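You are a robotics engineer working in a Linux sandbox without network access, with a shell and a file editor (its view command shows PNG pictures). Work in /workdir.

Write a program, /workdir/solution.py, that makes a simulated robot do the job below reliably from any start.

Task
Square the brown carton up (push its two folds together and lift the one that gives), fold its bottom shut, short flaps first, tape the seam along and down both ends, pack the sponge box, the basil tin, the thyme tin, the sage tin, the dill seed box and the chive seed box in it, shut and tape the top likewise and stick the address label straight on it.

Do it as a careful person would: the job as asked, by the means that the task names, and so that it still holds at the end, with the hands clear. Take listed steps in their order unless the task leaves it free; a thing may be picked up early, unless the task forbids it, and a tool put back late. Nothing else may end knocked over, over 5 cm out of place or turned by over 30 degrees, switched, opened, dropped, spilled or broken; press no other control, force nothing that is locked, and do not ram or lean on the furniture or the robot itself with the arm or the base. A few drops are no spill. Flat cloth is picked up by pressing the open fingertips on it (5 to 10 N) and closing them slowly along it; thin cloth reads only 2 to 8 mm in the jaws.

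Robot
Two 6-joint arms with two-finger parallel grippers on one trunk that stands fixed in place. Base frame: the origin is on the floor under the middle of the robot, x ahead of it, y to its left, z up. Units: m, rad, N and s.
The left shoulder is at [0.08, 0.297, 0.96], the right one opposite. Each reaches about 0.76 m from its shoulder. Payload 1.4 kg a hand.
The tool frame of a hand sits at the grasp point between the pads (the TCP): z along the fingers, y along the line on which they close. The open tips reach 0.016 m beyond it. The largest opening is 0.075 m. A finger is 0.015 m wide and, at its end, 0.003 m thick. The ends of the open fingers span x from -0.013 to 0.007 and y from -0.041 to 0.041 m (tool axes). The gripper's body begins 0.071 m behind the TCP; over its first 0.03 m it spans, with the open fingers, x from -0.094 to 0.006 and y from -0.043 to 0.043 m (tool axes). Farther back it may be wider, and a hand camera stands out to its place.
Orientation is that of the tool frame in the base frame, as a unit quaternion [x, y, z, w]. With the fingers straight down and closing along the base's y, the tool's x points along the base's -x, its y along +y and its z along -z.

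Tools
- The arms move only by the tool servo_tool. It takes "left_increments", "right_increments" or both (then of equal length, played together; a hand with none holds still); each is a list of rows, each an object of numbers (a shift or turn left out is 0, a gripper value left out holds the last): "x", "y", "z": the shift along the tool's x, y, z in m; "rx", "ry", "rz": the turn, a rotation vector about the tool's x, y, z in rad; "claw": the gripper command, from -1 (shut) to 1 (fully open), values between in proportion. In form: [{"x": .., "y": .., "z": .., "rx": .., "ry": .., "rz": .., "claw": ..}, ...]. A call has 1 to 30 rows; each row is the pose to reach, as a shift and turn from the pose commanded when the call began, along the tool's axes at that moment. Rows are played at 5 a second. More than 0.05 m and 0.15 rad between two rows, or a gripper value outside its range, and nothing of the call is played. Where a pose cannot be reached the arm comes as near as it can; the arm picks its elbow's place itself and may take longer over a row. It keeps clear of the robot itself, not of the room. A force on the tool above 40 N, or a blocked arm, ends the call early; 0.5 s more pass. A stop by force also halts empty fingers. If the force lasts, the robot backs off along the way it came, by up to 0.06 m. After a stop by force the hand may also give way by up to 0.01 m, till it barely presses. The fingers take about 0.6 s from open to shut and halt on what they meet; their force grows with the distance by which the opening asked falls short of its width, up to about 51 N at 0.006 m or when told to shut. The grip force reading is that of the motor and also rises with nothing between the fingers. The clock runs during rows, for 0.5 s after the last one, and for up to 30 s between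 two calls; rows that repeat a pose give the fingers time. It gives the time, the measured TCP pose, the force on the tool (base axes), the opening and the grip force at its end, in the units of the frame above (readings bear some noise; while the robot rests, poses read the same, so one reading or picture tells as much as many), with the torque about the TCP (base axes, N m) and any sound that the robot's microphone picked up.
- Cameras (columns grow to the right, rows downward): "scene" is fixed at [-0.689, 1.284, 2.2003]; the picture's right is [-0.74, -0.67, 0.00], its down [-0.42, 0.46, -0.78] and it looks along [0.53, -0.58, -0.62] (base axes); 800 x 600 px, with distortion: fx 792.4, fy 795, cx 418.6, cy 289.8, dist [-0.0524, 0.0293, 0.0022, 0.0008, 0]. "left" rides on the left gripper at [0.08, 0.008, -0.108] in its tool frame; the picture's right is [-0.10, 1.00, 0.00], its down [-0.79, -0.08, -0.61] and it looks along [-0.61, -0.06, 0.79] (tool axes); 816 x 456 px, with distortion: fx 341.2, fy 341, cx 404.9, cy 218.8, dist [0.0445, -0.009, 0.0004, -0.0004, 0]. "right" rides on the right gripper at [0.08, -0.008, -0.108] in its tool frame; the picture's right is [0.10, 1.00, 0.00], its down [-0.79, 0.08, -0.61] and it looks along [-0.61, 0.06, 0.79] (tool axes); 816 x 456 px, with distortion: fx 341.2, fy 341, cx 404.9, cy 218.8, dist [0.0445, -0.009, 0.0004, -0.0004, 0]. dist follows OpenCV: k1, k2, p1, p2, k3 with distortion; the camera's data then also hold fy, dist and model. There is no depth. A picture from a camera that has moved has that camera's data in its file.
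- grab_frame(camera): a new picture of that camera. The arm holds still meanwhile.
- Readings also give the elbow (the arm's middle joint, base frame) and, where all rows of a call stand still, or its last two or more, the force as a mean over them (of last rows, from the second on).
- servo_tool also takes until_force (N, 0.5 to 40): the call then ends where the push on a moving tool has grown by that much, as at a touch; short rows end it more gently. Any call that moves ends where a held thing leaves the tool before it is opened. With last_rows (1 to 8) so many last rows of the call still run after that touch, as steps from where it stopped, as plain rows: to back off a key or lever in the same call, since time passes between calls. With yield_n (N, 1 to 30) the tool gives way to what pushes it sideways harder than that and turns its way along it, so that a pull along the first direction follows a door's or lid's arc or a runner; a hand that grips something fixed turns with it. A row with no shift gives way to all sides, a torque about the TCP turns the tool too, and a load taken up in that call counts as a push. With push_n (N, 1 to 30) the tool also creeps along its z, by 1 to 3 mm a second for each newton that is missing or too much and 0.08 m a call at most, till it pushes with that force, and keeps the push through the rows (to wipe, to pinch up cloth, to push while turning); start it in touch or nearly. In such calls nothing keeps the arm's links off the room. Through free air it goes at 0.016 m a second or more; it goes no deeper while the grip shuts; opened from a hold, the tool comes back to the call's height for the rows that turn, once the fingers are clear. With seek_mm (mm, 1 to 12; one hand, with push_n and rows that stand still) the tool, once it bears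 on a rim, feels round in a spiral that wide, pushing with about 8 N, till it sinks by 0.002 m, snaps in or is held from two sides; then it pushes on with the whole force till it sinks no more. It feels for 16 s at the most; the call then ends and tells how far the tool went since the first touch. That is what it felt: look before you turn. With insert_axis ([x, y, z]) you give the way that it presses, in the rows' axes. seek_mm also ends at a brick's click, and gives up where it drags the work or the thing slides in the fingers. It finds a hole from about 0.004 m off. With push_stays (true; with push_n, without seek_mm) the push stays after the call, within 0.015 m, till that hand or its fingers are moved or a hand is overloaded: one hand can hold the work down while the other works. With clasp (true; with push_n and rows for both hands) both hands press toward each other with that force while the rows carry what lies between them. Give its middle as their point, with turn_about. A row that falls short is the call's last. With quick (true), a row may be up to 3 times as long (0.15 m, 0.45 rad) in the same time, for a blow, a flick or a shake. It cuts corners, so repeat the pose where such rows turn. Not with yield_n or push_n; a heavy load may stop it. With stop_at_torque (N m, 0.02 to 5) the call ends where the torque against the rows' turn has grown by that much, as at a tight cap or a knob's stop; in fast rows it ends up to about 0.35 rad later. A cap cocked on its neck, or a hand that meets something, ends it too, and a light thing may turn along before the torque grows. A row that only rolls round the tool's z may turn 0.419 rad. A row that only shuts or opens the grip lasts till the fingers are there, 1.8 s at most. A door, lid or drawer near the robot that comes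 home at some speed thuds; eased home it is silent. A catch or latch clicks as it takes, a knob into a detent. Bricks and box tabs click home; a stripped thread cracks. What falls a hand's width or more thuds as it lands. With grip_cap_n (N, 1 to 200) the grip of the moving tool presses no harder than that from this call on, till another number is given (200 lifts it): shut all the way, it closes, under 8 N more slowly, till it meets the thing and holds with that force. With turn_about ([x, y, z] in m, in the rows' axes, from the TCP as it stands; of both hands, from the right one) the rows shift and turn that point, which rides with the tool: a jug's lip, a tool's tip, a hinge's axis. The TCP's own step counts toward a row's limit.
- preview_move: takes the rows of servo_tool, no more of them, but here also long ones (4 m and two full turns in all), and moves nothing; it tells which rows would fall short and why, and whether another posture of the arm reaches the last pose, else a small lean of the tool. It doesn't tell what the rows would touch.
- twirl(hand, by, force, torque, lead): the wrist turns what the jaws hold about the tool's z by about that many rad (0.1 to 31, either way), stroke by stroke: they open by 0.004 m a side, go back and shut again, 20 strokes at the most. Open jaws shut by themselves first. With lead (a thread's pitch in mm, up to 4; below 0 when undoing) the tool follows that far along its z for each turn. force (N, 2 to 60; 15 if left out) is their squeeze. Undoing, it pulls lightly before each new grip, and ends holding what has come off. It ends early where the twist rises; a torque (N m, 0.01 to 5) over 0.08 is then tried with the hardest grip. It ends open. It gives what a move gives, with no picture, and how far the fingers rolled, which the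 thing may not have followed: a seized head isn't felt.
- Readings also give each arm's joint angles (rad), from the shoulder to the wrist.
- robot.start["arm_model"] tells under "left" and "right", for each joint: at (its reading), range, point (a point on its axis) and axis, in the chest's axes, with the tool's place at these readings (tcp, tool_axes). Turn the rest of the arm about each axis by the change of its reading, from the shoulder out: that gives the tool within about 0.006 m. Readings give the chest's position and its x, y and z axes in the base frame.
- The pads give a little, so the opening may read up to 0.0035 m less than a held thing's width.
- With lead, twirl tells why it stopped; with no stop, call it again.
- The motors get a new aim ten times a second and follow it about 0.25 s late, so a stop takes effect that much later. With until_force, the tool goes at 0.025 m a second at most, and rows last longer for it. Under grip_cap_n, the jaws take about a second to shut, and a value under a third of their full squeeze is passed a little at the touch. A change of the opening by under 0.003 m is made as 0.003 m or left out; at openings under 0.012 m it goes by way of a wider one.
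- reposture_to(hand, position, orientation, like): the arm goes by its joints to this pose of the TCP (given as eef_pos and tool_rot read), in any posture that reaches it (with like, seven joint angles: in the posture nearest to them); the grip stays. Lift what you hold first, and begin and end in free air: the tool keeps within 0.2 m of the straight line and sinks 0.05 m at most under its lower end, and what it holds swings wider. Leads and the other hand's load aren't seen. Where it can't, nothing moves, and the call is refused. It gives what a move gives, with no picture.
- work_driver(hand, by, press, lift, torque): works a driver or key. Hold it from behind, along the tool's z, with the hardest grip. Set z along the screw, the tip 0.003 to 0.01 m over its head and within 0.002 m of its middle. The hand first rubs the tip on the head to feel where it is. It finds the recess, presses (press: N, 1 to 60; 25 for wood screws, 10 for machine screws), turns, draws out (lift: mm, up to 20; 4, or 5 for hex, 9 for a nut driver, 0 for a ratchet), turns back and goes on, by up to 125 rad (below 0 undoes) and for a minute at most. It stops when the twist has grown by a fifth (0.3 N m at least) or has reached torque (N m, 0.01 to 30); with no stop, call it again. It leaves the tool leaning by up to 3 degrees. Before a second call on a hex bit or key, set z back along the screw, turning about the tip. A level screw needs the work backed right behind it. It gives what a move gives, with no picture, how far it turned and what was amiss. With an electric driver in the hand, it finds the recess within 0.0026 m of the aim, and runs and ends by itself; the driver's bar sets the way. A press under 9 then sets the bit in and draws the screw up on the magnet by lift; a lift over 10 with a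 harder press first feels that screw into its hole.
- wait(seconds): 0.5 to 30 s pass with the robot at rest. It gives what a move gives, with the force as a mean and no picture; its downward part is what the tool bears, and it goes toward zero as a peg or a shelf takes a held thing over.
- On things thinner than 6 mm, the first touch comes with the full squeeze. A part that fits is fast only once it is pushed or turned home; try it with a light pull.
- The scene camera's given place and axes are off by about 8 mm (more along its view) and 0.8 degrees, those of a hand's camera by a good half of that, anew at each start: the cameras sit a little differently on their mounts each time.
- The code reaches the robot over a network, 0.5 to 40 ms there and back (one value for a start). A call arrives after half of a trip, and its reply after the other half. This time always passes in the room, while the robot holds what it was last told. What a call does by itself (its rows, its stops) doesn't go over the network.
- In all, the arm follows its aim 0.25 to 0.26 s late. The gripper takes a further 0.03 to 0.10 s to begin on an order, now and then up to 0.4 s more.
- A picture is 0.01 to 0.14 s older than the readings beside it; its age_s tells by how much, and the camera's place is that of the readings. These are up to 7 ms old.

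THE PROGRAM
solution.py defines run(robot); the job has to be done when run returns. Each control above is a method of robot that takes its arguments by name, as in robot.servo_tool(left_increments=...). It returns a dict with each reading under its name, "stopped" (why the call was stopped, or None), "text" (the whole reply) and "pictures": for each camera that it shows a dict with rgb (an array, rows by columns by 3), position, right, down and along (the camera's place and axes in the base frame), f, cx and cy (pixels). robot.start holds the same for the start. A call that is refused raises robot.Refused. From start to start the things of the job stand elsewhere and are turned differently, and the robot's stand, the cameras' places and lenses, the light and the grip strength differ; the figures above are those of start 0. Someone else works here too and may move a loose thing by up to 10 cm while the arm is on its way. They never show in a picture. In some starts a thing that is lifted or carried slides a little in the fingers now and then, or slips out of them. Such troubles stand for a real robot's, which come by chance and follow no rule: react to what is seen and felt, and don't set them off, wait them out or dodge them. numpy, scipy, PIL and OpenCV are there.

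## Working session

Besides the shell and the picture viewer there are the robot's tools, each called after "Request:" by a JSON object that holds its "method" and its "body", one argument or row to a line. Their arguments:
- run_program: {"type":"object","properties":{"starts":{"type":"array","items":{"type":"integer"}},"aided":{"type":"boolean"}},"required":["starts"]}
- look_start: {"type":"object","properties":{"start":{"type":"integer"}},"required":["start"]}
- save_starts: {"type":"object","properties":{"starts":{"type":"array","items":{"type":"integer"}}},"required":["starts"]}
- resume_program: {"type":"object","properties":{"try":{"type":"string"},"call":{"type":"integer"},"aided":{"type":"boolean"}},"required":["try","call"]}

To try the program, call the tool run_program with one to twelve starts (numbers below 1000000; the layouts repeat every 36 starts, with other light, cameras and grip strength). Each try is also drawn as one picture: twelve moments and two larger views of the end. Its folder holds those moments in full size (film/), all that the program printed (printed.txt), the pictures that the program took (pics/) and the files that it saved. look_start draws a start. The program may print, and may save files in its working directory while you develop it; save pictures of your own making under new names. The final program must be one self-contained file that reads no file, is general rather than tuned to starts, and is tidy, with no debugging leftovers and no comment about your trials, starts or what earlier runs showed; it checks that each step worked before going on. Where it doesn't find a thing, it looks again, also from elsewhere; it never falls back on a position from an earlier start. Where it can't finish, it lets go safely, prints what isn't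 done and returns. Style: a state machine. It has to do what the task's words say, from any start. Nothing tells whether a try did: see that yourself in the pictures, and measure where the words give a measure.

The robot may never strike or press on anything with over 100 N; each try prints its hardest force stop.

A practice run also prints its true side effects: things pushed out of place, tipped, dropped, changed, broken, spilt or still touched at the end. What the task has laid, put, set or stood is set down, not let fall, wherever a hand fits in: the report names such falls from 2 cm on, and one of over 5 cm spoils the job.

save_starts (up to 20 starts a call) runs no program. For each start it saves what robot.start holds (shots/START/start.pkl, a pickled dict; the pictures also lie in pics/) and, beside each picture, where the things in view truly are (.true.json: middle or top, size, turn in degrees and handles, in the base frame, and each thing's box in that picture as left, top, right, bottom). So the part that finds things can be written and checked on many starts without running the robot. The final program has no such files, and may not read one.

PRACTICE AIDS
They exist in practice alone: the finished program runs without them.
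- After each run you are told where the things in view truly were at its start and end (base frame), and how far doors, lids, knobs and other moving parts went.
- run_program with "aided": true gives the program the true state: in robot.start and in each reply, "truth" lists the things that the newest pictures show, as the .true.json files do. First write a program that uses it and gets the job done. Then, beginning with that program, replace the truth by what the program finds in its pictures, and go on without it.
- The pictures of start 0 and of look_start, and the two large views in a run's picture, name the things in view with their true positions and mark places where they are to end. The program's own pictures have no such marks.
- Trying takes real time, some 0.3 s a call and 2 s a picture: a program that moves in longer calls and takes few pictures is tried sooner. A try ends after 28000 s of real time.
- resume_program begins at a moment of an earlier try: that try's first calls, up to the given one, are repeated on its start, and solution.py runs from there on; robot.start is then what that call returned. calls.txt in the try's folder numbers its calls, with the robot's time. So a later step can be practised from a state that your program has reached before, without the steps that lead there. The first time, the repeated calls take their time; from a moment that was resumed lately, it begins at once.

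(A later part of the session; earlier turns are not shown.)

```bash
cd /workdir; cat src/a_geometry.py src/b_arms.py src/c_rig.py
```

```text
"""Square up a carton, tape its bottom, pack it, tape its top and label it."""
import itertools
import re
from dataclasses import dataclass, field

import cv2
import numpy as np
from scipy.linalg import block_diag
from scipy.optimize import least_squares
from scipy.spatial.distance import cdist
from scipy.spatial.transform import Rotation

# ------------------------------------------------------------------ geometry

rad, deg, norm = np.radians, np.degrees, np.linalg.norm
X, Y, Z = np.eye(3)


def vec(*values):
    return np.array(values, float)


def unit(v):
    return np.asarray(v, float) / norm(v)


def wrap(angle, period=2 * np.pi):
    return (angle + period / 2) % period - period / 2


def rot(v):
    return Rotation.from_rotvec(v).as_matrix()


def rotvec(R):
    return Rotation.from_matrix(R).as_rotvec()


def Rx(a):
    c, s = np.cos(a), np.sin(a)
    return np.array([[1.0, 0, 0], [0, c, -s], [0, s, c]])


def Ry(a):
    c, s = np.cos(a), np.sin(a)
    return np.array([[c, 0, s], [0, 1.0, 0], [-s, 0, c]])


def Rz(a):
    c, s = np.cos(a), np.sin(a)
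    return np.array([[c, -s, 0], [s, c, 0], [0, 0, 1.0]])


def axes(z, x):
    """The orientation with this z axis whose x axis is nearest to x."""
    z = unit(z)
    x = unit(np.asarray(x, float) - z * np.dot(z, x))
    return np.column_stack([x, np.cross(z, x), z])


def pose(p=(0, 0, 0), R=np.eye(3)):
    T = np.eye(4)
    T[:3, :3], T[:3, 3] = R, p
    return T


def nudge(x):
    """The pose given by a shift and a rotation vector."""
    return pose(x[:3], rot(x[3:6]))


def inv(T):
    return pose(-T[:3, :3].T @ T[:3, 3], T[:3, :3].T)


def apply(T, points):
    return np.asarray(points, float) @ T[:3, :3].T + T[:3, 3]


def shifted(T, d):
    return pose(T[:3, 3] + d, T[:3, :3])


def raised(T, height):
    return shifted(T, Z * height)


def yaw_of(T):
    return np.arctan2(T[1, 0], T[0, 0])


def apart(A, B):
    """Distance and angle between two poses."""
    cosine = (np.trace(A[:3, :3].T @ B[:3, :3]) - 1) / 2
    return norm(A[:3, 3] - B[:3, 3]), np.arccos(np.clip(cosine, -1, 1))


def blend(A, B, t):
    turn = rotvec(A[:3, :3].T @ B[:3, :3])
    return pose(A[:3, 3] + (B[:3, 3] - A[:3, 3]) * t, A[:3, :3] @ rot(turn * t))


def grid(*ranges):
    return np.array(list(itertools.product(*ranges)), float)


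def balls(points, radius=0.0):
    """Spheres as rows of x, y, z, radius."""
    points = np.atleast_2d(points)
    return np.c_[points, np.full(len(points), radius)]


def carried(T, spheres):
    return np.c_[apply(T, spheres[:, :3]), spheres[:, 3]]


def box_distance(points, T, half):
    """Signed distance of points from the box with pose T."""
    d = np.abs((points - T[:3, 3]) @ T[:3, :3]) - half
    return norm(np.maximum(d, 0), axis=1) + np.minimum(d.max(1), 0)


# ------------------------------------------------------------------ the arms

LEFT, RIGHT = HANDS = ('left', 'right')
SIDE = {LEFT: 1.0, RIGHT: -1.0}
OTHER = {LEFT: RIGHT, RIGHT: LEFT}
DOWN = np.diag([-1.0, 1.0, -1.0])
LIMITS = np.array([[-2.58, 3.02], [-1.536, 2.06], [0.035, 3.054], [-1.536, 1.536], [0.035, 3.107], [-2.06, 2.06]])
UPPER_ARM, FOREARM, WRIST_LINK = 0.264, vec(-0.06, 0, 0.245), 0.074
WRIST_TO_TCP = vec(0.044, 0, 0.1663)
FINGERTIP = vec(0, 0, 0.016)
JAW = 0.075
STIFFNESS = vec(350, 350, 300, 11, 10.5, 11)
RESTING = vec(0, 0.2, 1.7, 1.24, 1.57, 0)
LEVERS = vec(0.45, 0.45, 0.35, 0.25, 0.2, 0.15)


def shoulder(hand):
    return vec(0.06, 0.3 * SIDE[hand], 0.96)


def chain(hand, q):
    """The joints' places, the wrist link's orientation and the tool pose."""
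    mirror = -SIDE[hand]
    A = Rz(mirror * q[0])
    top = shoulder(hand) + 0.02 * A[:, 0]
    elbow = top + A @ Ry(q[1])[:, 2] * UPPER_ARM
    knuckle = elbow + A @ Ry(q[1] + q[2]) @ FOREARM
    link = A @ Ry(q[1] + q[2] + q[3])
    wrist = knuckle + link[:, 2] * WRIST_LINK
    R = link @ Rx(mirror * (q[4] - np.pi / 2)) @ Rz(mirror * q[5])
    return (top, elbow, knuckle, wrist), link, pose(wrist + R @ WRIST_TO_TCP, R)


def forward(hand, q):
    return chain(hand, q)[2]


def inverse(hand, T):
    """Joint angles for a tool pose, and how far they keep from their limits."""
    mirror, R = -SIDE[hand], T[:3, :3]
    wrist = T[:3, 3] - R @ WRIST_TO_TCP - shoulder(hand)
    azimuth = np.arctan2(wrist[1], wrist[0])
    M = Rz(-azimuth) @ R
    pitch = wrap(np.arctan2(M[0, 2], M[2, 2]) - 2.1) + 2.1
    out = np.hypot(*wrist[:2]) - 0.02 - WRIST_LINK * np.sin(pitch)
    up = wrist[2] - WRIST_LINK * np.cos(pitch)
    a, b, d = UPPER_ARM, norm(FOREARM), np.hypot(out, up)
    bend = np.arccos(np.clip((d * d - a * a - b * b) / (2 * a * b), -1, 1))
    lift = np.arctan2(out, up) - np.arctan2(b * np.sin(bend), a + b * np.cos(bend))
    elbow = bend + np.arctan2(-FOREARM[0], FOREARM[2])
    swing = np.arcsin(np.clip(-M[1, 2], -1, 1))
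    q = vec(mirror * azimuth, lift, elbow, pitch - lift - elbow, mirror * swing + np.pi / 2,
            mirror * np.arctan2(M[1, 0], M[1, 1]))
    return q, min((q - LIMITS[:, 0]).min(), (LIMITS[:, 1] - q).min(), (a + b - 0.002 - d) * 10)


def joint_axes(hand, q):
    (top, elbow, knuckle, wrist), link, T = chain(hand, q)
    mirror, across = -SIDE[hand], link[:, 1]
    origins = np.array([shoulder(hand), top, elbow, knuckle, wrist, wrist])
    return origins, np.array([mirror * Z, across, across, across, mirror * link[:, 0], mirror * T[:3, 2]]), T


def torques(hand, q, point, force):
    origins, directions, _ = joint_axes(hand, q)
    return np.cross(directions, point - origins) @ force


RESTING_LEVERS = {hand: torques(hand, RESTING, forward(hand, RESTING)[:3, 3], np.eye(3)).T for hand in HANDS}


def droop(hand, q):
    """What the arm's own weight bends each joint beyond its reading."""
    origins, directions, T = joint_axes(hand, q)
    centres = np.r_[(origins[1:4] + origins[2:5]) / 2, [origins[4], origins[4] + T[:3, :3] @ vec(0.005, 0, 0.07)]]
    weights = 9.81 * vec(1.4, 1.0, 0.45, 0.4, 0.75) * (np.arange(1, 6) >= np.arange(6)[:, None])
    moments = weights @ centres - weights.sum(1)[:, None] * origins
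    torque = (np.cross(Z, moments) * directions).sum(1)
    return rad(vec(0, 0.03, 0.03, 0.3, 0.3, 0) * torque + vec(0, 0.05, 0.1, 0.15, 0.15, 0.15) * np.tanh(torque / 0.05))


def actual(hand, q, errors):
    """The tool's pose at readings q, given the joints' errors and the tool's shift in the resting posture."""
    return shifted(forward(hand, q + errors[:6] + droop(hand, q)), errors[6:9] - RESTING_LEVERS[hand] @ errors[:6])


def pressing(hand, T, force, point=FINGERTIP):
    """The pose to command so that the soft arm stands at T while a point of the tool exerts a force."""
    q = inverse(hand, T)[0]
    bent = q + torques(hand, q, apply(T, point), np.asarray(force, float)) / STIFFNESS
    return forward(hand, bent) @ inv(forward(hand, q)) @ T


def reachable(hand, T):
    """T itself, or the pose nearest to it that the arm can take."""
    q, margin = inverse(hand, T)
    if margin > 0.008:
        return T

    def miss(q):
        P = forward(hand, q)
        return np.r_[P[:3, 3] - T[:3, 3], 0.015 * rotvec(P[:3, :3] @ T[:3, :3].T)]

    low, high = LIMITS[:, 0] + 0.008, LIMITS[:, 1] - 0.008
    low[2] = 0.45
    return forward(hand, least_squares(miss, np.clip(q, low + 1e-4, high - 1e-4), bounds=(low, high), max_nfev=25).x)


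def hand_shape(width):
    steps = np.linspace(0, 1, 7)[:, None]
    edges = [vec(x0, side * (width / 2 + y0), 0.016) * (1 - steps) + vec(x1, side * (width / 2 + y1), -0.056) * steps
             for side in (-1, 1) for x0, x1 in ((0.007, 0.007), (-0.004, -0.045), (-0.014, -0.096))
             for y0, y1 in ((0, 0), (0.003, 0.028))]
    slide = 0.045 + 0.28 * width
    plate = grid(np.linspace(-0.094, 0.006, 5), np.linspace(-slide, slide, 5), (-0.06, -0.086))
    return np.r_[balls(np.concatenate(edges)), balls(plate),
                 balls(grid([-0.044], [0], (-0.11, -0.14, -0.17)), 0.032),
                 balls(grid((0, 0.025, 0.05), [0], [-0.123]), 0.012), balls(vec(0.088, 0, -0.12), 0.028)]


def arm_shape(hand, q):
    """Spheres around the links, without the hand."""
    (top, elbow, knuckle, wrist), link, T = chain(hand, q)
    steps = np.linspace(0, 1, 7)[:, None]
    return T, np.r_[balls(top + (elbow - top) * steps[2:], 0.05), balls(elbow + (knuckle - elbow) * steps[1:], 0.045),
                    balls(wrist - link[:, 0] * vec(0, 0.04, 0.07)[:, None], 0.036),
                    balls((knuckle + wrist) / 2 - link[:, 0] * 0.06, 0.036)]


def camera_mount(hand, errors=np.zeros(15)):
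    side = SIDE[hand]
    R = axes((-0.609, -0.059 * side, 0.791), (-0.097 * side, 0.9953, 0))
    return pose((0.08, 0.008 * side, -0.1077), R) @ nudge(errors[9:])


# ------------------------------------------------------------------ moving

TABLE = 0.74
ROW_TIME = 0.2


class Trouble(Exception):
    """A step did not work."""


class Rig:
    """Both arms, in calibrated poses, and what they must keep clear of."""

    def __init__(self, robot):
        self.robot = robot
        self.reply = robot.start
        self.errors = {hand: np.zeros(15) for hand in HANDS}
        self.aim = {hand: self.at(hand) for hand in HANDS}
        self.loads = {hand: np.zeros((0, 4)) for hand in HANDS}
        self.obstacles = {'table': (pose((0.7, 0, TABLE - 0.3)), vec(0.5, 1.2, 0.3)),
                          'stand': (pose((0, 0, 0.868)), vec(0.14, 0.48, 0.028)),
                          'column': (pose((0, 0, 0.5)), vec(0.1, 0.1, 0.35)),
                          'mast': (pose((-0.04, 0, 1.3)), vec(0.03, 0.03, 0.4))}
        self.random = np.random.default_rng(0)

    def calibrate(self, errors):
        told = {hand: self.told(hand, self.aim[hand]) for hand in HANDS}
        self.errors = dict(zip(HANDS, errors))
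        self.aim = {hand: self.true(hand, told[hand]) for hand in HANDS}

    def true(self, hand, T):
        """Where the tool is when the motors read T."""
        q = inverse(hand, T)[0]
        return actual(hand, q, self.errors[hand]) @ inv(forward(hand, q)) @ T

    def told(self, hand, T):
        """What the motors read when the tool is at T."""
        guess = T
        for _ in range(3):
            guess = guess @ inv(self.true(hand, guess)) @ T
        return guess

    def reading(self, hand):
        return pose(self.reply[hand + '_eef_pos'], Rotation.from_quat(self.reply[hand + '_tool_rot']).as_matrix())

    def at(self, hand):
        return self.true(hand, self.reading(hand))

    def width(self, hand):
        return self.reply[hand + '_gripper_width']

    def force(self, hand):
        return np.array(self.reply[hand + '_contact_force'])

    def margin(self, hand, T):
        """How far the joints keep from their limits with the tool at T."""
        return inverse(hand, self.told(hand, T))[1]

    def play(self, rows, claw=None, **options):
        """Play rows of {hand: pose}; false if the robot stopped early."""
        for first in range(0, len(rows), 30):
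            part = rows[first:first + 30]
            sent = {hand: [reachable(hand, self.told(hand, row[hand])) for row in part] for hand in part[0]}
            increments = {}
            for hand, poses in sent.items():
                back = inv(self.told(hand, self.aim[hand]))
                steps = [np.r_[D[:3, 3], rotvec(D[:3, :3])].tolist() for D in (back @ T for T in poses)]
                grip = {'claw': float(claw[hand])} if claw and hand in claw else {}
                increments[hand + '_increments'] = [dict(zip(('x', 'y', 'z', 'rx', 'ry', 'rz'), s), **grip) for s in steps]
            self.reply = self.robot.servo_tool(**increments, **options)
            short = re.search(r'out of reach.*?row (\d+)', self.reply['text'])
            for hand, poses in sent.items():
                last = poses[int(short.group(1)) - 1 if short else -1]
                self.aim[hand] = self.at(hand) if self.reply['stopped'] else self.true(hand, last)
            if self.reply['stopped'] or short:
                return False
        return True

    def move(self, goals, speed=0.1, turn=0.5, dwell=0, **options):
        """Move the hands together in straight lines through {hand: pose or poses}."""
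        goals = {hand: goal if isinstance(goal, list) else [goal] for hand, goal in goals.items()}
        rows, last = [], {hand: self.aim[hand] for hand in goals}
        for index in range(max(map(len, goals.values()))):
            goal = {hand: poses[min(index, len(poses) - 1)] for hand, poses in goals.items()}
            seconds = max(max(vec(*apart(last[hand], goal[hand])) / (speed, turn)) for hand in goals)
            count = max(1, int(np.ceil(seconds / ROW_TIME - 0.01)))
            rows += [{hand: blend(last[hand], goal[hand], k / count) for hand in goals} for k in range(1, count + 1)]
            last = goal
        return self.play(rows + [last] * dwell, **options)

    def grip(self, hand, opening, **options):
        """Set the jaws to an opening in metres; 0 shuts them."""
        return self.play([{hand: self.aim[hand]}] * 4, claw={hand: claw_for(opening)}, **options)

    def shape(self, hand, q, width=None):
        T, links = arm_shape(hand, q)
        tool = np.r_[hand_shape(self.width(hand) if width is None else width), self.loads[hand]]
        return np.r_[links, carried(T, tool)]

    def clearance(self, hand, q, width=None, ignore=(), other=None):
        """The least distance of an arm from the obstacles and from the other arm's spheres."""
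        spheres = self.shape(hand, q, width)
        gaps = [(box_distance(spheres[:, :3], *box) - spheres[:, 3]).min()
                for name, box in self.obstacles.items() if name not in ignore]
        if other is not None:
            gaps.append((cdist(spheres[:, :3], other[:, :3]) - spheres[:, 3:] - other[:, 3]).min() - 0.01)
        return min(gaps)

    def standing(self, hand):
        return self.shape(hand, inverse(hand, self.at(hand))[0])

    def plan(self, hand, start, goal, width):
        """Joint waypoints from start to goal that keep clear of everything, or None."""
        other = self.standing(OTHER[hand])
        ends = [(q, self.clearance(hand, q, width, other=other)) for q in (start, goal)]

        def length(a, b):
            return norm((a - b) * LEVERS, axis=-1)

        def free(a, b):
            for q in np.linspace(a, b, int(length(a, b) / 0.015) + 2)[1:]:
                need = min(0.035, *(gap + 0.15 * length(q, end) for end, gap in ends)) - 0.004
                if self.clearance(hand, q, width, other=other) < need:
                    return False
            return True

        if free(start, goal):
            return [start, goal]
        trees = [[start]], [[goal]]
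        low = np.maximum(np.minimum(start, goal) - 0.9, LIMITS[:, 0] + 0.09)
        high = np.minimum(np.maximum(start, goal) + 0.9, LIMITS[:, 1] - 0.09)
        for attempt in range(1500):
            grown, far = trees[attempt % 2], trees[1 - attempt % 2]
            sample = self.random.uniform(low, high)
            branch = min(grown, key=lambda path: length(path[-1], sample))
            q = branch[-1] + (sample - branch[-1]) * min(1, 0.12 / length(branch[-1], sample))
            if not free(branch[-1], q):
                continue
            grown.append(branch + [q])
            near = min(far, key=lambda path: length(path[-1], q))
            if free(q, near[-1]):
                path = (grown[-1] + near[::-1])[::-1 if attempt % 2 else 1]
                short = [start]
                while len(path) > 1:
                    skip = next(k for k in range(len(path) - 1, 0, -1) if k == 1 or free(path[0], path[k]))
                    path = path[skip:]
                    short.append(path[0])
                return short
        return None

    def travel(self, hand, T, opening=None, speed=0.22):
        """Take a hand through free air to T, setting its jaws on the way."""
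        T = self.true(hand, reachable(hand, self.told(hand, T)))
        width = max(self.width(hand), opening or 0)
        path = self.plan(hand, inverse(hand, self.aim[hand])[0], inverse(hand, T)[0], width)
        if path is None:
            raise Trouble(f'no free way for the {hand} hand')
        rows = []
        for a, b in zip(path, path[1:]):
            fine = [forward(hand, q) for q in np.linspace(a, b, 21)]
            seconds = 20 * max(max(vec(*apart(A, B)) / (speed, 3 * speed)) for A, B in zip(fine, fine[1:]))
            pace = np.ones(int(seconds / ROW_TIME) + 3)
            pace[[1, -2]], pace[[0, -1]] = 0.7, 0.35
            rows += [{hand: forward(hand, a + (b - a) * t)} for t in np.cumsum(pace) / pace.sum()]
        if not self.play(rows, claw=None if opening is None else {hand: claw_for(opening)}):
            raise Trouble(f'the {hand} hand was stopped on its way')


def claw_for(opening):
    return float(np.clip(2 * opening / JAW - 1, -1, 1))
```

```bash
cd /workdir; cat src/d_sight.py; for f in dev/mk.sh dev/dev.py dev/fake.py dev/cached.py; do echo "#### $f"; cat $f; done
```

```text
# ------------------------------------------------------------------ pictures and calibration

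ERROR_SIZES = np.r_[rad([0.25, 0.4, 0.6, 2.5, 1.5, 1.5]), [0.003] * 3, [0.003, 0.003, 0.004], rad([0.6] * 3)]
WOBBLE = np.r_[[0.0006] * 3, rad([0.12] * 3)]


class View:
    """A picture and the pose of the camera that took it."""

    def __init__(self, picture, hand=None, q=None):
        self.rgb, self.hand, self.q = picture['rgb'], hand, q
        self.lens = np.array([[picture['f'], 0, picture['cx']], [0, picture['fy'], picture['cy']], [0, 0, 1]])
        self.dist = np.array(picture['dist'], float)
        self.pose = pose(picture['position'], np.column_stack([picture[k] for k in ('right', 'down', 'along')]))

    def place(self, errors):
        self.pose = actual(self.hand, self.q, errors) @ camera_mount(self.hand, errors)
        return self.pose

    def slopes(self, pixels):
        return cv2.undistortPoints(np.array(pixels, float).reshape(-1, 1, 2), self.lens, self.dist).reshape(-1, 2)

    def rays(self, pixels):
        slopes = self.slopes(pixels)
        return np.c_[slopes, np.ones(len(slopes))] @ self.pose[:3, :3].T

    def at_height(self, pixels, height):
        rays, eye = self.rays(pixels), self.pose[:3, 3]
        return eye + rays * ((height - eye[2]) / rays[:, 2:])

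    def project(self, points):
        """Pixels of points; far outside the picture for those that the lens does not cover."""
        x, y, depth = np.moveaxis((np.asarray(points, float) - self.pose[:3, 3]) @ self.pose[:3, :3], -1, 0)
        x, y = (a / np.maximum(depth, 1e-4) for a in (x, y))
        k1, k2, p1, p2, k3 = self.dist
        r = x * x + y * y
        gain = 1 + r * (k1 + r * (k2 + r * k3))
        bent = np.stack([x * gain + 2 * p1 * x * y + p2 * (r + 2 * x * x), y * gain + 2 * p2 * x * y + p1 * (r + 2 * y * y)], -1)
        covered = r < 1.3 * norm(self.lens[:2, 2] / self.lens[0, 0]) ** 2
        return np.where(covered[..., None], bent * self.lens.diagonal()[:2] + self.lens[:2, 2], -1e4)


def find_tracks(views):
    """Marks seen in three or more views, each as rows of view number and the two slopes of its ray."""
    sift = cv2.SIFT_create(nfeatures=2500, contrastThreshold=0.012)
    greys = [cv2.cvtColor(view.rgb, cv2.COLOR_RGB2GRAY) for view in views]
    spots, marks = [], []
    for grey, view in zip(greys, views):
        same = np.array([g for g, other in zip(greys, views) if other.hand == view.hand])
        gripper = (np.percentile(same, 80, axis=0) < 0.55 * np.median(same) + 15).astype('uint8')
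        gripper[420:] = 1
        free = cv2.resize(1 - cv2.dilate(gripper, np.ones((11, 11))), None, fx=2, fy=2)
        even = np.clip(grey * (120 / np.median(grey)), 0, 255).astype('uint8')
        keys, words = sift.detectAndCompute(cv2.resize(even, None, fx=2, fy=2, interpolation=cv2.INTER_CUBIC), free)
        spots.append(view.slopes(np.array([key.pt for key in keys]) / 2 - 0.375))
        marks.append(np.sqrt(words / words.sum(1, keepdims=True)))
    parent = {}

    def root(a):
        while parent.setdefault(a, a) != a:
            a = parent[a]
        return a

    for i, j in itertools.combinations(range(len(views)), 2):
        likeness = marks[i] @ marks[j].T
        rows, best = np.arange(len(likeness)), likeness.argmax(1)
        mutual, top = likeness.argmax(0)[best] == rows, likeness[rows, best]
        likeness[rows, best] = 0
        good = np.flatnonzero(mutual & (1 - top < 0.6 * (1 - likeness.max(1))))
        if len(good) >= 15:
            fits = cv2.findEssentialMat(spots[i][good], spots[j][best[good]], np.eye(3), cv2.RANSAC, 0.999, 0.0024)[1]
            for a in good[fits.ravel() > 0] if fits is not None and fits.sum() >= 12 else ():
                parent[root((i, a))] = root((j, best[a]))
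    groups = {}
    for a in list(parent):
        groups.setdefault(root(a), []).append(a)
    return [np.array([(i, *spots[i][k]) for i, k in group]) for group in groups.values()
            if len({i for i, _ in group}) == len(group) >= 3]


def meeting_point(eyes, rays):
    """Where rays come nearest to each other, and how well that is defined."""
    rays = rays / norm(rays, axis=1, keepdims=True)
    across = np.eye(3) - rays[:, :, None] * rays[:, None, :]
    total = across.sum(0)
    return np.linalg.solve(total + 1e-9 * np.eye(3), np.einsum('nij,nj->i', across, eyes)), np.linalg.eigvalsh(total)[0]


def adjust(views, tracks):
    """Bundle adjustment: both arms' errors, the marks' places and how many marks each view shows."""
    count, arms = len(views), [HANDS.index(view.hand) for view in views]
    errors, wobble = np.zeros((2, 15)), np.zeros((count, 6))

    def cameras():
        return np.array([view.place(errors[arm]) @ nudge(w) for view, arm, w in zip(views, arms, wobble)])

    C, points, seen = cameras(), [], []
    for track in tracks:
        i = track[:, 0].astype(int)
        rays = np.einsum('nij,nj->ni', C[i, :3, :3], np.c_[track[:, 1:], np.ones(len(i))])
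        point, spread = meeting_point(C[i, :3, 3], rays)
        if spread > 0.02 and 0.2 < point[0] < 1.2 and 0.6 < point[2] < 1.3 and (((point - C[i, :3, 3]) * rays).sum(1) > 0.1).all():
            seen.append(np.c_[track, np.full(len(i), len(points))])
            points.append(point)
    if len(points) < 50:
        raise Trouble('too few marks to calibrate on')
    seen, points = np.concatenate(seen), np.array(points)
    i, slopes, j = seen[:, 0].astype(int), seen[:, 1:3], seen[:, 3].astype(int)
    sizes, pixel = np.r_[ERROR_SIZES, ERROR_SIZES, np.tile(WOBBLE, count)], 0.5 / views[0].lens[0, 0]
    for step in range(22):
        C = cameras()
        local = np.einsum('nji,nj->ni', C[i, :3, :3], points[j] - C[i, :3, 3])
        depth = np.maximum(local[:, 2:], 0.05)
        miss = (local[:, :2] / depth - slopes) / pixel
        weight = 1 / (1 + (norm(miss, axis=1) / max(1.2, 60 * 0.7 ** step)) ** 2)
        lens = np.concatenate([np.eye(2) / depth[:, None], (-local[:, :2] / depth ** 2)[:, :, None]], axis=2) / pixel
        by_camera = np.concatenate([-lens, np.cross(lens, local[:, None])], axis=2)
        by_point = lens @ C[i, :3, :3].transpose(0, 2, 1)
        Wc, Wp = (J.transpose(0, 2, 1) * weight[:, None, None] for J in (by_camera, by_point))
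        Hp, gp = np.tile(10 * np.eye(3), (len(points), 1, 1)), np.zeros((len(points), 3))
        Hc, gc, joint = np.zeros((count, 6, 6)), np.zeros((count, 6)), np.zeros((len(points), count, 6, 3))
        np.add.at(Hp, j, Wp @ by_point)
        np.add.at(gp, j, (Wp @ miss[:, :, None])[..., 0])
        np.add.at(Hc, i, Wc @ by_camera)
        np.add.at(gc, i, (Wc @ miss[:, :, None])[..., 0])
        joint[j, i] = Wc @ by_point
        joint, Hp = joint.reshape(len(points), count * 6, 3), np.linalg.inv(Hp)
        H = block_diag(*Hc) - np.tensordot(joint @ Hp, joint, ([0, 2], [0, 2]))
        g = gc.ravel() - np.einsum('pij,pj->i', joint @ Hp, gp)
        M = np.c_[np.zeros((count * 6, 30)), np.eye(count * 6)]
        for k, (view, arm) in enumerate(zip(views, arms)):
            moved = [view.place(errors[arm] + change) for change in np.eye(15) * 1e-5]
            moved = inv(view.place(errors[arm])) @ moved
            M[k * 6:k * 6 + 6, arm * 15:arm * 15 + 15] = np.c_[moved[:, :3, 3], rotvec(moved[:, :3, :3])].T / 1e-5
        change = -np.linalg.solve(M.T @ H @ M + np.diag(sizes ** -2), M.T @ g + np.r_[errors.ravel(), wobble.ravel()] / sizes ** 2)
        errors += change[:30].reshape(2, 15)
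        wobble += change[30:].reshape(count, 6)
        points -= np.einsum('pij,pj->pi', Hp, gp + np.einsum('pji,j->pi', joint, M @ change))
    for view, camera in zip(views, cameras()):
        view.pose = camera
    return errors, points[np.bincount(j, weight > 0.5) >= 3], np.bincount(i, weight > 0.5, count)


#### dev/mk.sh
#!/bin/bash
cd /workdir; cat src/[a-d]_*.py dev/cached.py dev/dev.py "$@" > solution.py
#### dev/dev.py
# ---- development overlay
import pickle,glob,time
np.set_printoptions(precision=4, suppress=True, linewidth=200)
V=vec
def small(x): return nudge(x)
class DevRig(Rig):
    def __init__(s,robot):
        s.truth={}; s.n=0; s.mem={}; s.marks=[]; Rig.__init__(s,robot); s.note(robot.start)
    def note(s,r):
        for t in r.get('truth') or []: s.truth[t['name']]=t
    def play(s,rows,**k):
        for h in rows[0]:
            m=min(s.margin(h,r[h]) for r in rows[::3]+rows[-1:])
            if m<-0.02: print('  limit',h,round(m,2))
        ok=Rig.play(s,rows,**k); s.note(s.reply)
        if not ok: print('  STOP',s.reply['clock'],s.reply['stopped'],[f'{x}: {s.reply[x]}' for x in s.reply if 'reach' in x])
        if s.reply.get('sound'): print('  sound',s.reply['clock'],s.reply['sound'])
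        return ok
    def pic(s,c,tag=''):
        r=s.robot.grab_frame(camera=c); s.note(r); p=r['pictures'][c]
        if c in HANDS:
            C=s.at(c)@camera_mount(c,s.errors[c]); p=dict(p,position=C[:3,3],right=C[:3,0],down=C[:3,1],along=C[:3,2])
        p['hands']={h:(s.at(h),s.width(h)) for h in HANDS}; p['truth']=r.get('truth'); p['cam']=c; p['tag']=str(tag); s.n+=1; s.fresh=r.get('truth')
        pickle.dump(p,open('shot%02d.pkl'%s.n,'wb')); return p
    def show(s,tag='',hands=HANDS):
        for h in hands:
            T=s.at(h); C=s.aim[h]
            print(f"{tag} {h} p={T[:3,3].round(3)} err={np.round((T[:3,3]-C[:3,3])*1e3)} rot={np.round(deg(rotvec(T[:3,:3]@C[:3,:3].T)))} F={s.force(h)} w={s.width(h)}")
    def gap(s,h,T,width=0.0,ignore=('carton',)):
        sp=s.shape(h,inverse(h,T)[0],width); d={n:(box_distance(sp[:,:3],*b)-sp[:,3]).min() for n,b in s.obstacles.items() if n not in ignore}
        n=min(d,key=d.get); return n,round(d[n]*1e3)
def state(g,tag=''):
    t=g.reply.get('truth') or []; d={x['name']:x for x in t}
    o=' '.join(n.replace('brown carton ','').replace(' flap','').replace(' bottom','B').replace(' top','T').replace(' wall','W')+'=%.0f'%x['now'] for n,x in sorted(d.items()) if 'now' in x)
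    c=d.get('brown carton'); print(tag,o,(c['centre'],c['yaw'],c['tilt']) if c else '')
def carton_frame(g):
    t=g.truth['brown carton']; return pose([*t['centre'][:2],TABLE],Rz(rad(t['yaw']+90)))
def tip(C,p,R,off=FINGERTIP): return C@pose(p,R)@pose(-V(*off))
def world13(g):
    o=g.obstacles
    for n,t in g.truth.items():
        if n.endswith((' tin',' box','board')): o[n]=(pose(t['centre'],Rz(rad(t['yaw']))),V(*t['size'])/2)
    o['gun']=(pose((0.465,-0.31,0.778)),V(0.095,0.063,0.029)); o['handle']=(pose((0.32,-0.33,0.778)),V(0.065,0.013,0.018))
    o['feeder']=(pose((0.42,-0.449,0.787)),V(0.08,0.06,0.038))
    o['poster']=(pose((0.59,0.095,0.74),Rz(rad(16))@Ry(0.33))@pose((0.1,0,0.15)),V(0.1,0.22,0.16)); o['wall']=(pose((0.5,-0.8,1.2)),V(1,0.18,1))
def begin(robot,start=13):
    g=DevRig(robot); g.calibrate(np.array(ERR[start]))
    if robot.start['clock']>0:
        for f in sorted(glob.glob(f'/workdir/runs/*_start{start}/marks.pkl'),reverse=True):
            m=[x for x in pickle.load(open(f,'rb')) if abs(x['clock']-robot.start['clock'])<0.45 and np.allclose(x['pos'],robot.start['right_eef_pos'],atol=2e-3)]
            if m:
                m=m[-1]; g.aim={h:g.true(h,m['told'][h] if 'told' in m else old_told(start,h,m['cmd'][h])) for h in HANDS}; g.mem=m['mem']; g.truth={**m['truth'],**g.truth}; print(' resumed',f[14:17],m['tag']); world13(g)
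                g.obstacles={**m.get('obstacles',{}),**{k:g.obstacles[k] for k in ('stand','column','mast','poster')}} if 'obstacles' in m else g.obstacles; g.loads=m.get('loads',g.loads); break
        else: raise SystemExit('no mark')
    else: world13(g)
    return g
def mark(g,tag):
    g.marks.append(pickle.loads(pickle.dumps(dict(tag=tag,clock=g.reply['clock'],pos=g.reply['right_eef_pos'],told={h:g.told(h,g.aim[h]) for h in HANDS},mem=g.mem,truth=g.truth,obstacles=g.obstacles,loads=g.loads)))); pickle.dump(g.marks,open('marks.pkl','wb')); print('MARK',tag,g.reply['clock'])
def lookat(h,eye,target,roll):
    f=unit(V(*target)-V(*eye)); return pose(eye,axes(f,np.cross(Z+1e-3*X,f))@Rz(roll))@inv(camera_mount(h))
def peek(g,h,eye,target,tag=''):
    """camera at eye with the target in the free part of the picture"""
    other=g.standing(OTHER[h]); best=[]
    for a in np.arange(0,6.28,0.2):
        T=lookat(h,eye,target,a)@camera_mount(h)@pose(R=Rx(-0.3))@inv(camera_mount(h)); q,m=inverse(h,T)
        best.append((min(m-0.08,0)*3+min(g.clearance(h,q,other=other),0.04)*10-0.02*norm(q-inverse(h,g.aim[h])[0]),a,T))
    sc,a,T=max(best,key=lambda x:x[0]); g.travel(h,T); return g.pic(h,tag)
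#### dev/fake.py
"""offline kinematic robot: python dev/fake.py RUN TAG  (runs solution.py from that mark)"""
import sys,pickle,os,numpy as np,time
from scipy.spatial.transform import Rotation as Ro
sys.path.insert(0,'/workdir'); import solution as S
class Fake:
    Refused=RuntimeError
    def __init__(s,run,tag):
        start=int(run.split('start')[1]); m=[x for x in pickle.load(open(f'/workdir/runs/{run}/marks.pkl','rb')) if x['tag']==tag][-1]
        s.clock=m['clock']; s.T={h:np.eye(4) for h in S.HANDS}; s.w={h:0.0 for h in S.HANDS}; s.truth=list(m['truth'].values()); s.start=s.rep()
        s.T={h:m['told'][h] if 'told' in m else S.old_told(start,h,m['cmd'][h]) for h in S.HANDS}; s.start=s.rep(); s.start['right_eef_pos']=m['pos']; s.log=[]
    def rep(s):
        r=dict(clock=s.clock,stopped=None,text='',truth=s.truth)
        for h,T in s.T.items():
            r[h+'_eef_pos']=T[:3,3].tolist(); r[h+'_tool_rot']=Ro.from_matrix(T[:3,:3]).as_quat().tolist(); r[h+'_gripper_width']=s.w[h]; r[h+'_contact_force']=[0,0,0]; r[h+'_grasp_force']=0; r[h+'_wrist_torque']=[0,0,0]
        return r
    def servo_tool(s,**k):
        for h in S.HANDS:
            rows=k.get(h+'_increments')
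            if not rows: continue
            last=T0=s.T[h]
            for r in rows:
                T=T0@S.nudge([r.get(a,0) for a in ('x','y','z','rx','ry','rz')]); d,a=S.apart(last,T); last=T
                if d>0.05 or a>0.15: print('  FAKE: row too long',h,round(d,3),round(a,3))
                if 'claw' in r: s.w[h]=(r['claw']+1)*0.0375
            s.T[h]=T; n=len(rows)
        s.clock+=0.2*n+0.5; return s.rep()
    def wait(s,seconds): return s.rep()
    def grab_frame(s,camera):
        r=s.rep(); r['pictures']={camera:dict(rgb=np.zeros((4,4,3),np.uint8))}; return r
if __name__=='__main__':
    os.makedirs('/tmp/fake',exist_ok=True); os.chdir('/tmp/fake'); t=time.time(); r=Fake(sys.argv[1],sys.argv[2]); S.run(r); print('clock',r.clock,'cpu',time.time()-t)
#### dev/cached.py
CAL={
13:([[0.03358, -0.00099, -0.00651, -0.00427, 0.00973, -0.05676, -0.0037, -0.00029, 0.00636, -0.00335, -0.0116, 0.0096], [-0.02505, 0.00456, -0.00723, 0.06889, -0.00892, -0.00881, 0.0029, 0.00342, 0.00554, 0.00747, 0.00491, -0.00377]],(-0.001, 0.009, 0.0015)),
12:([[-0.00391, 0.00301, -0.00547, 0.02929, -0.0117, -0.0195, 0.00347, -0.00114, -0.00691, 0.00464, 0.00848, 0.00356], [-0.00255, -0.00042, 0.00076, 0.01929, -0.01985, -0.03841, 0.00081, -0.00161, -0.00262, -0.00658, 0.00511, -0.00524]],(0.007, 0.001, 0.002)),
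}
ERR={13:[[0.00413, 0.00086, -0.00392, -0.00836, 0.00992, -0.05672, 7e-05, 0.00013, -8e-05, -0.00385, -0.00067, 0.0068, -0.00342, -0.01156, 0.00999], [0.00401, 0.00044, -0.01106, 0.07618, -0.00923, -0.00901, 0.00041, -4e-05, 7e-05, 0.00292, 0.00387, 0.0051, 0.00721, 0.00538, -0.00352]],
12:[[-0.00268, 0.00461, -0.00746, 0.02965, -0.01161, -0.01887, -8e-05, 1e-05, 0.0005, 0.00325, -0.00136, -0.00686, 0.00454, 0.00846, 0.00386], [-0.00297, 0.00013, -0.00099, 0.02038, -0.0199, -0.03816, 0.00034, -2e-05, -0.00039, 0.00086, -0.0017, -0.00266, -0.00658, 0.00506, -0.00533]]}
def old_told(start,h,T):
    def true(T):
        q=inverse(h,T)[0]; return shifted(forward(h,q+np.array(CAL[start][0][HANDS.index(h)][:6])+droop(h,q))@inv(forward(h,q))@T,CAL[start][1])
    G=T
    for _ in range(4): G=G@inv(true(G))@T
    return G
```

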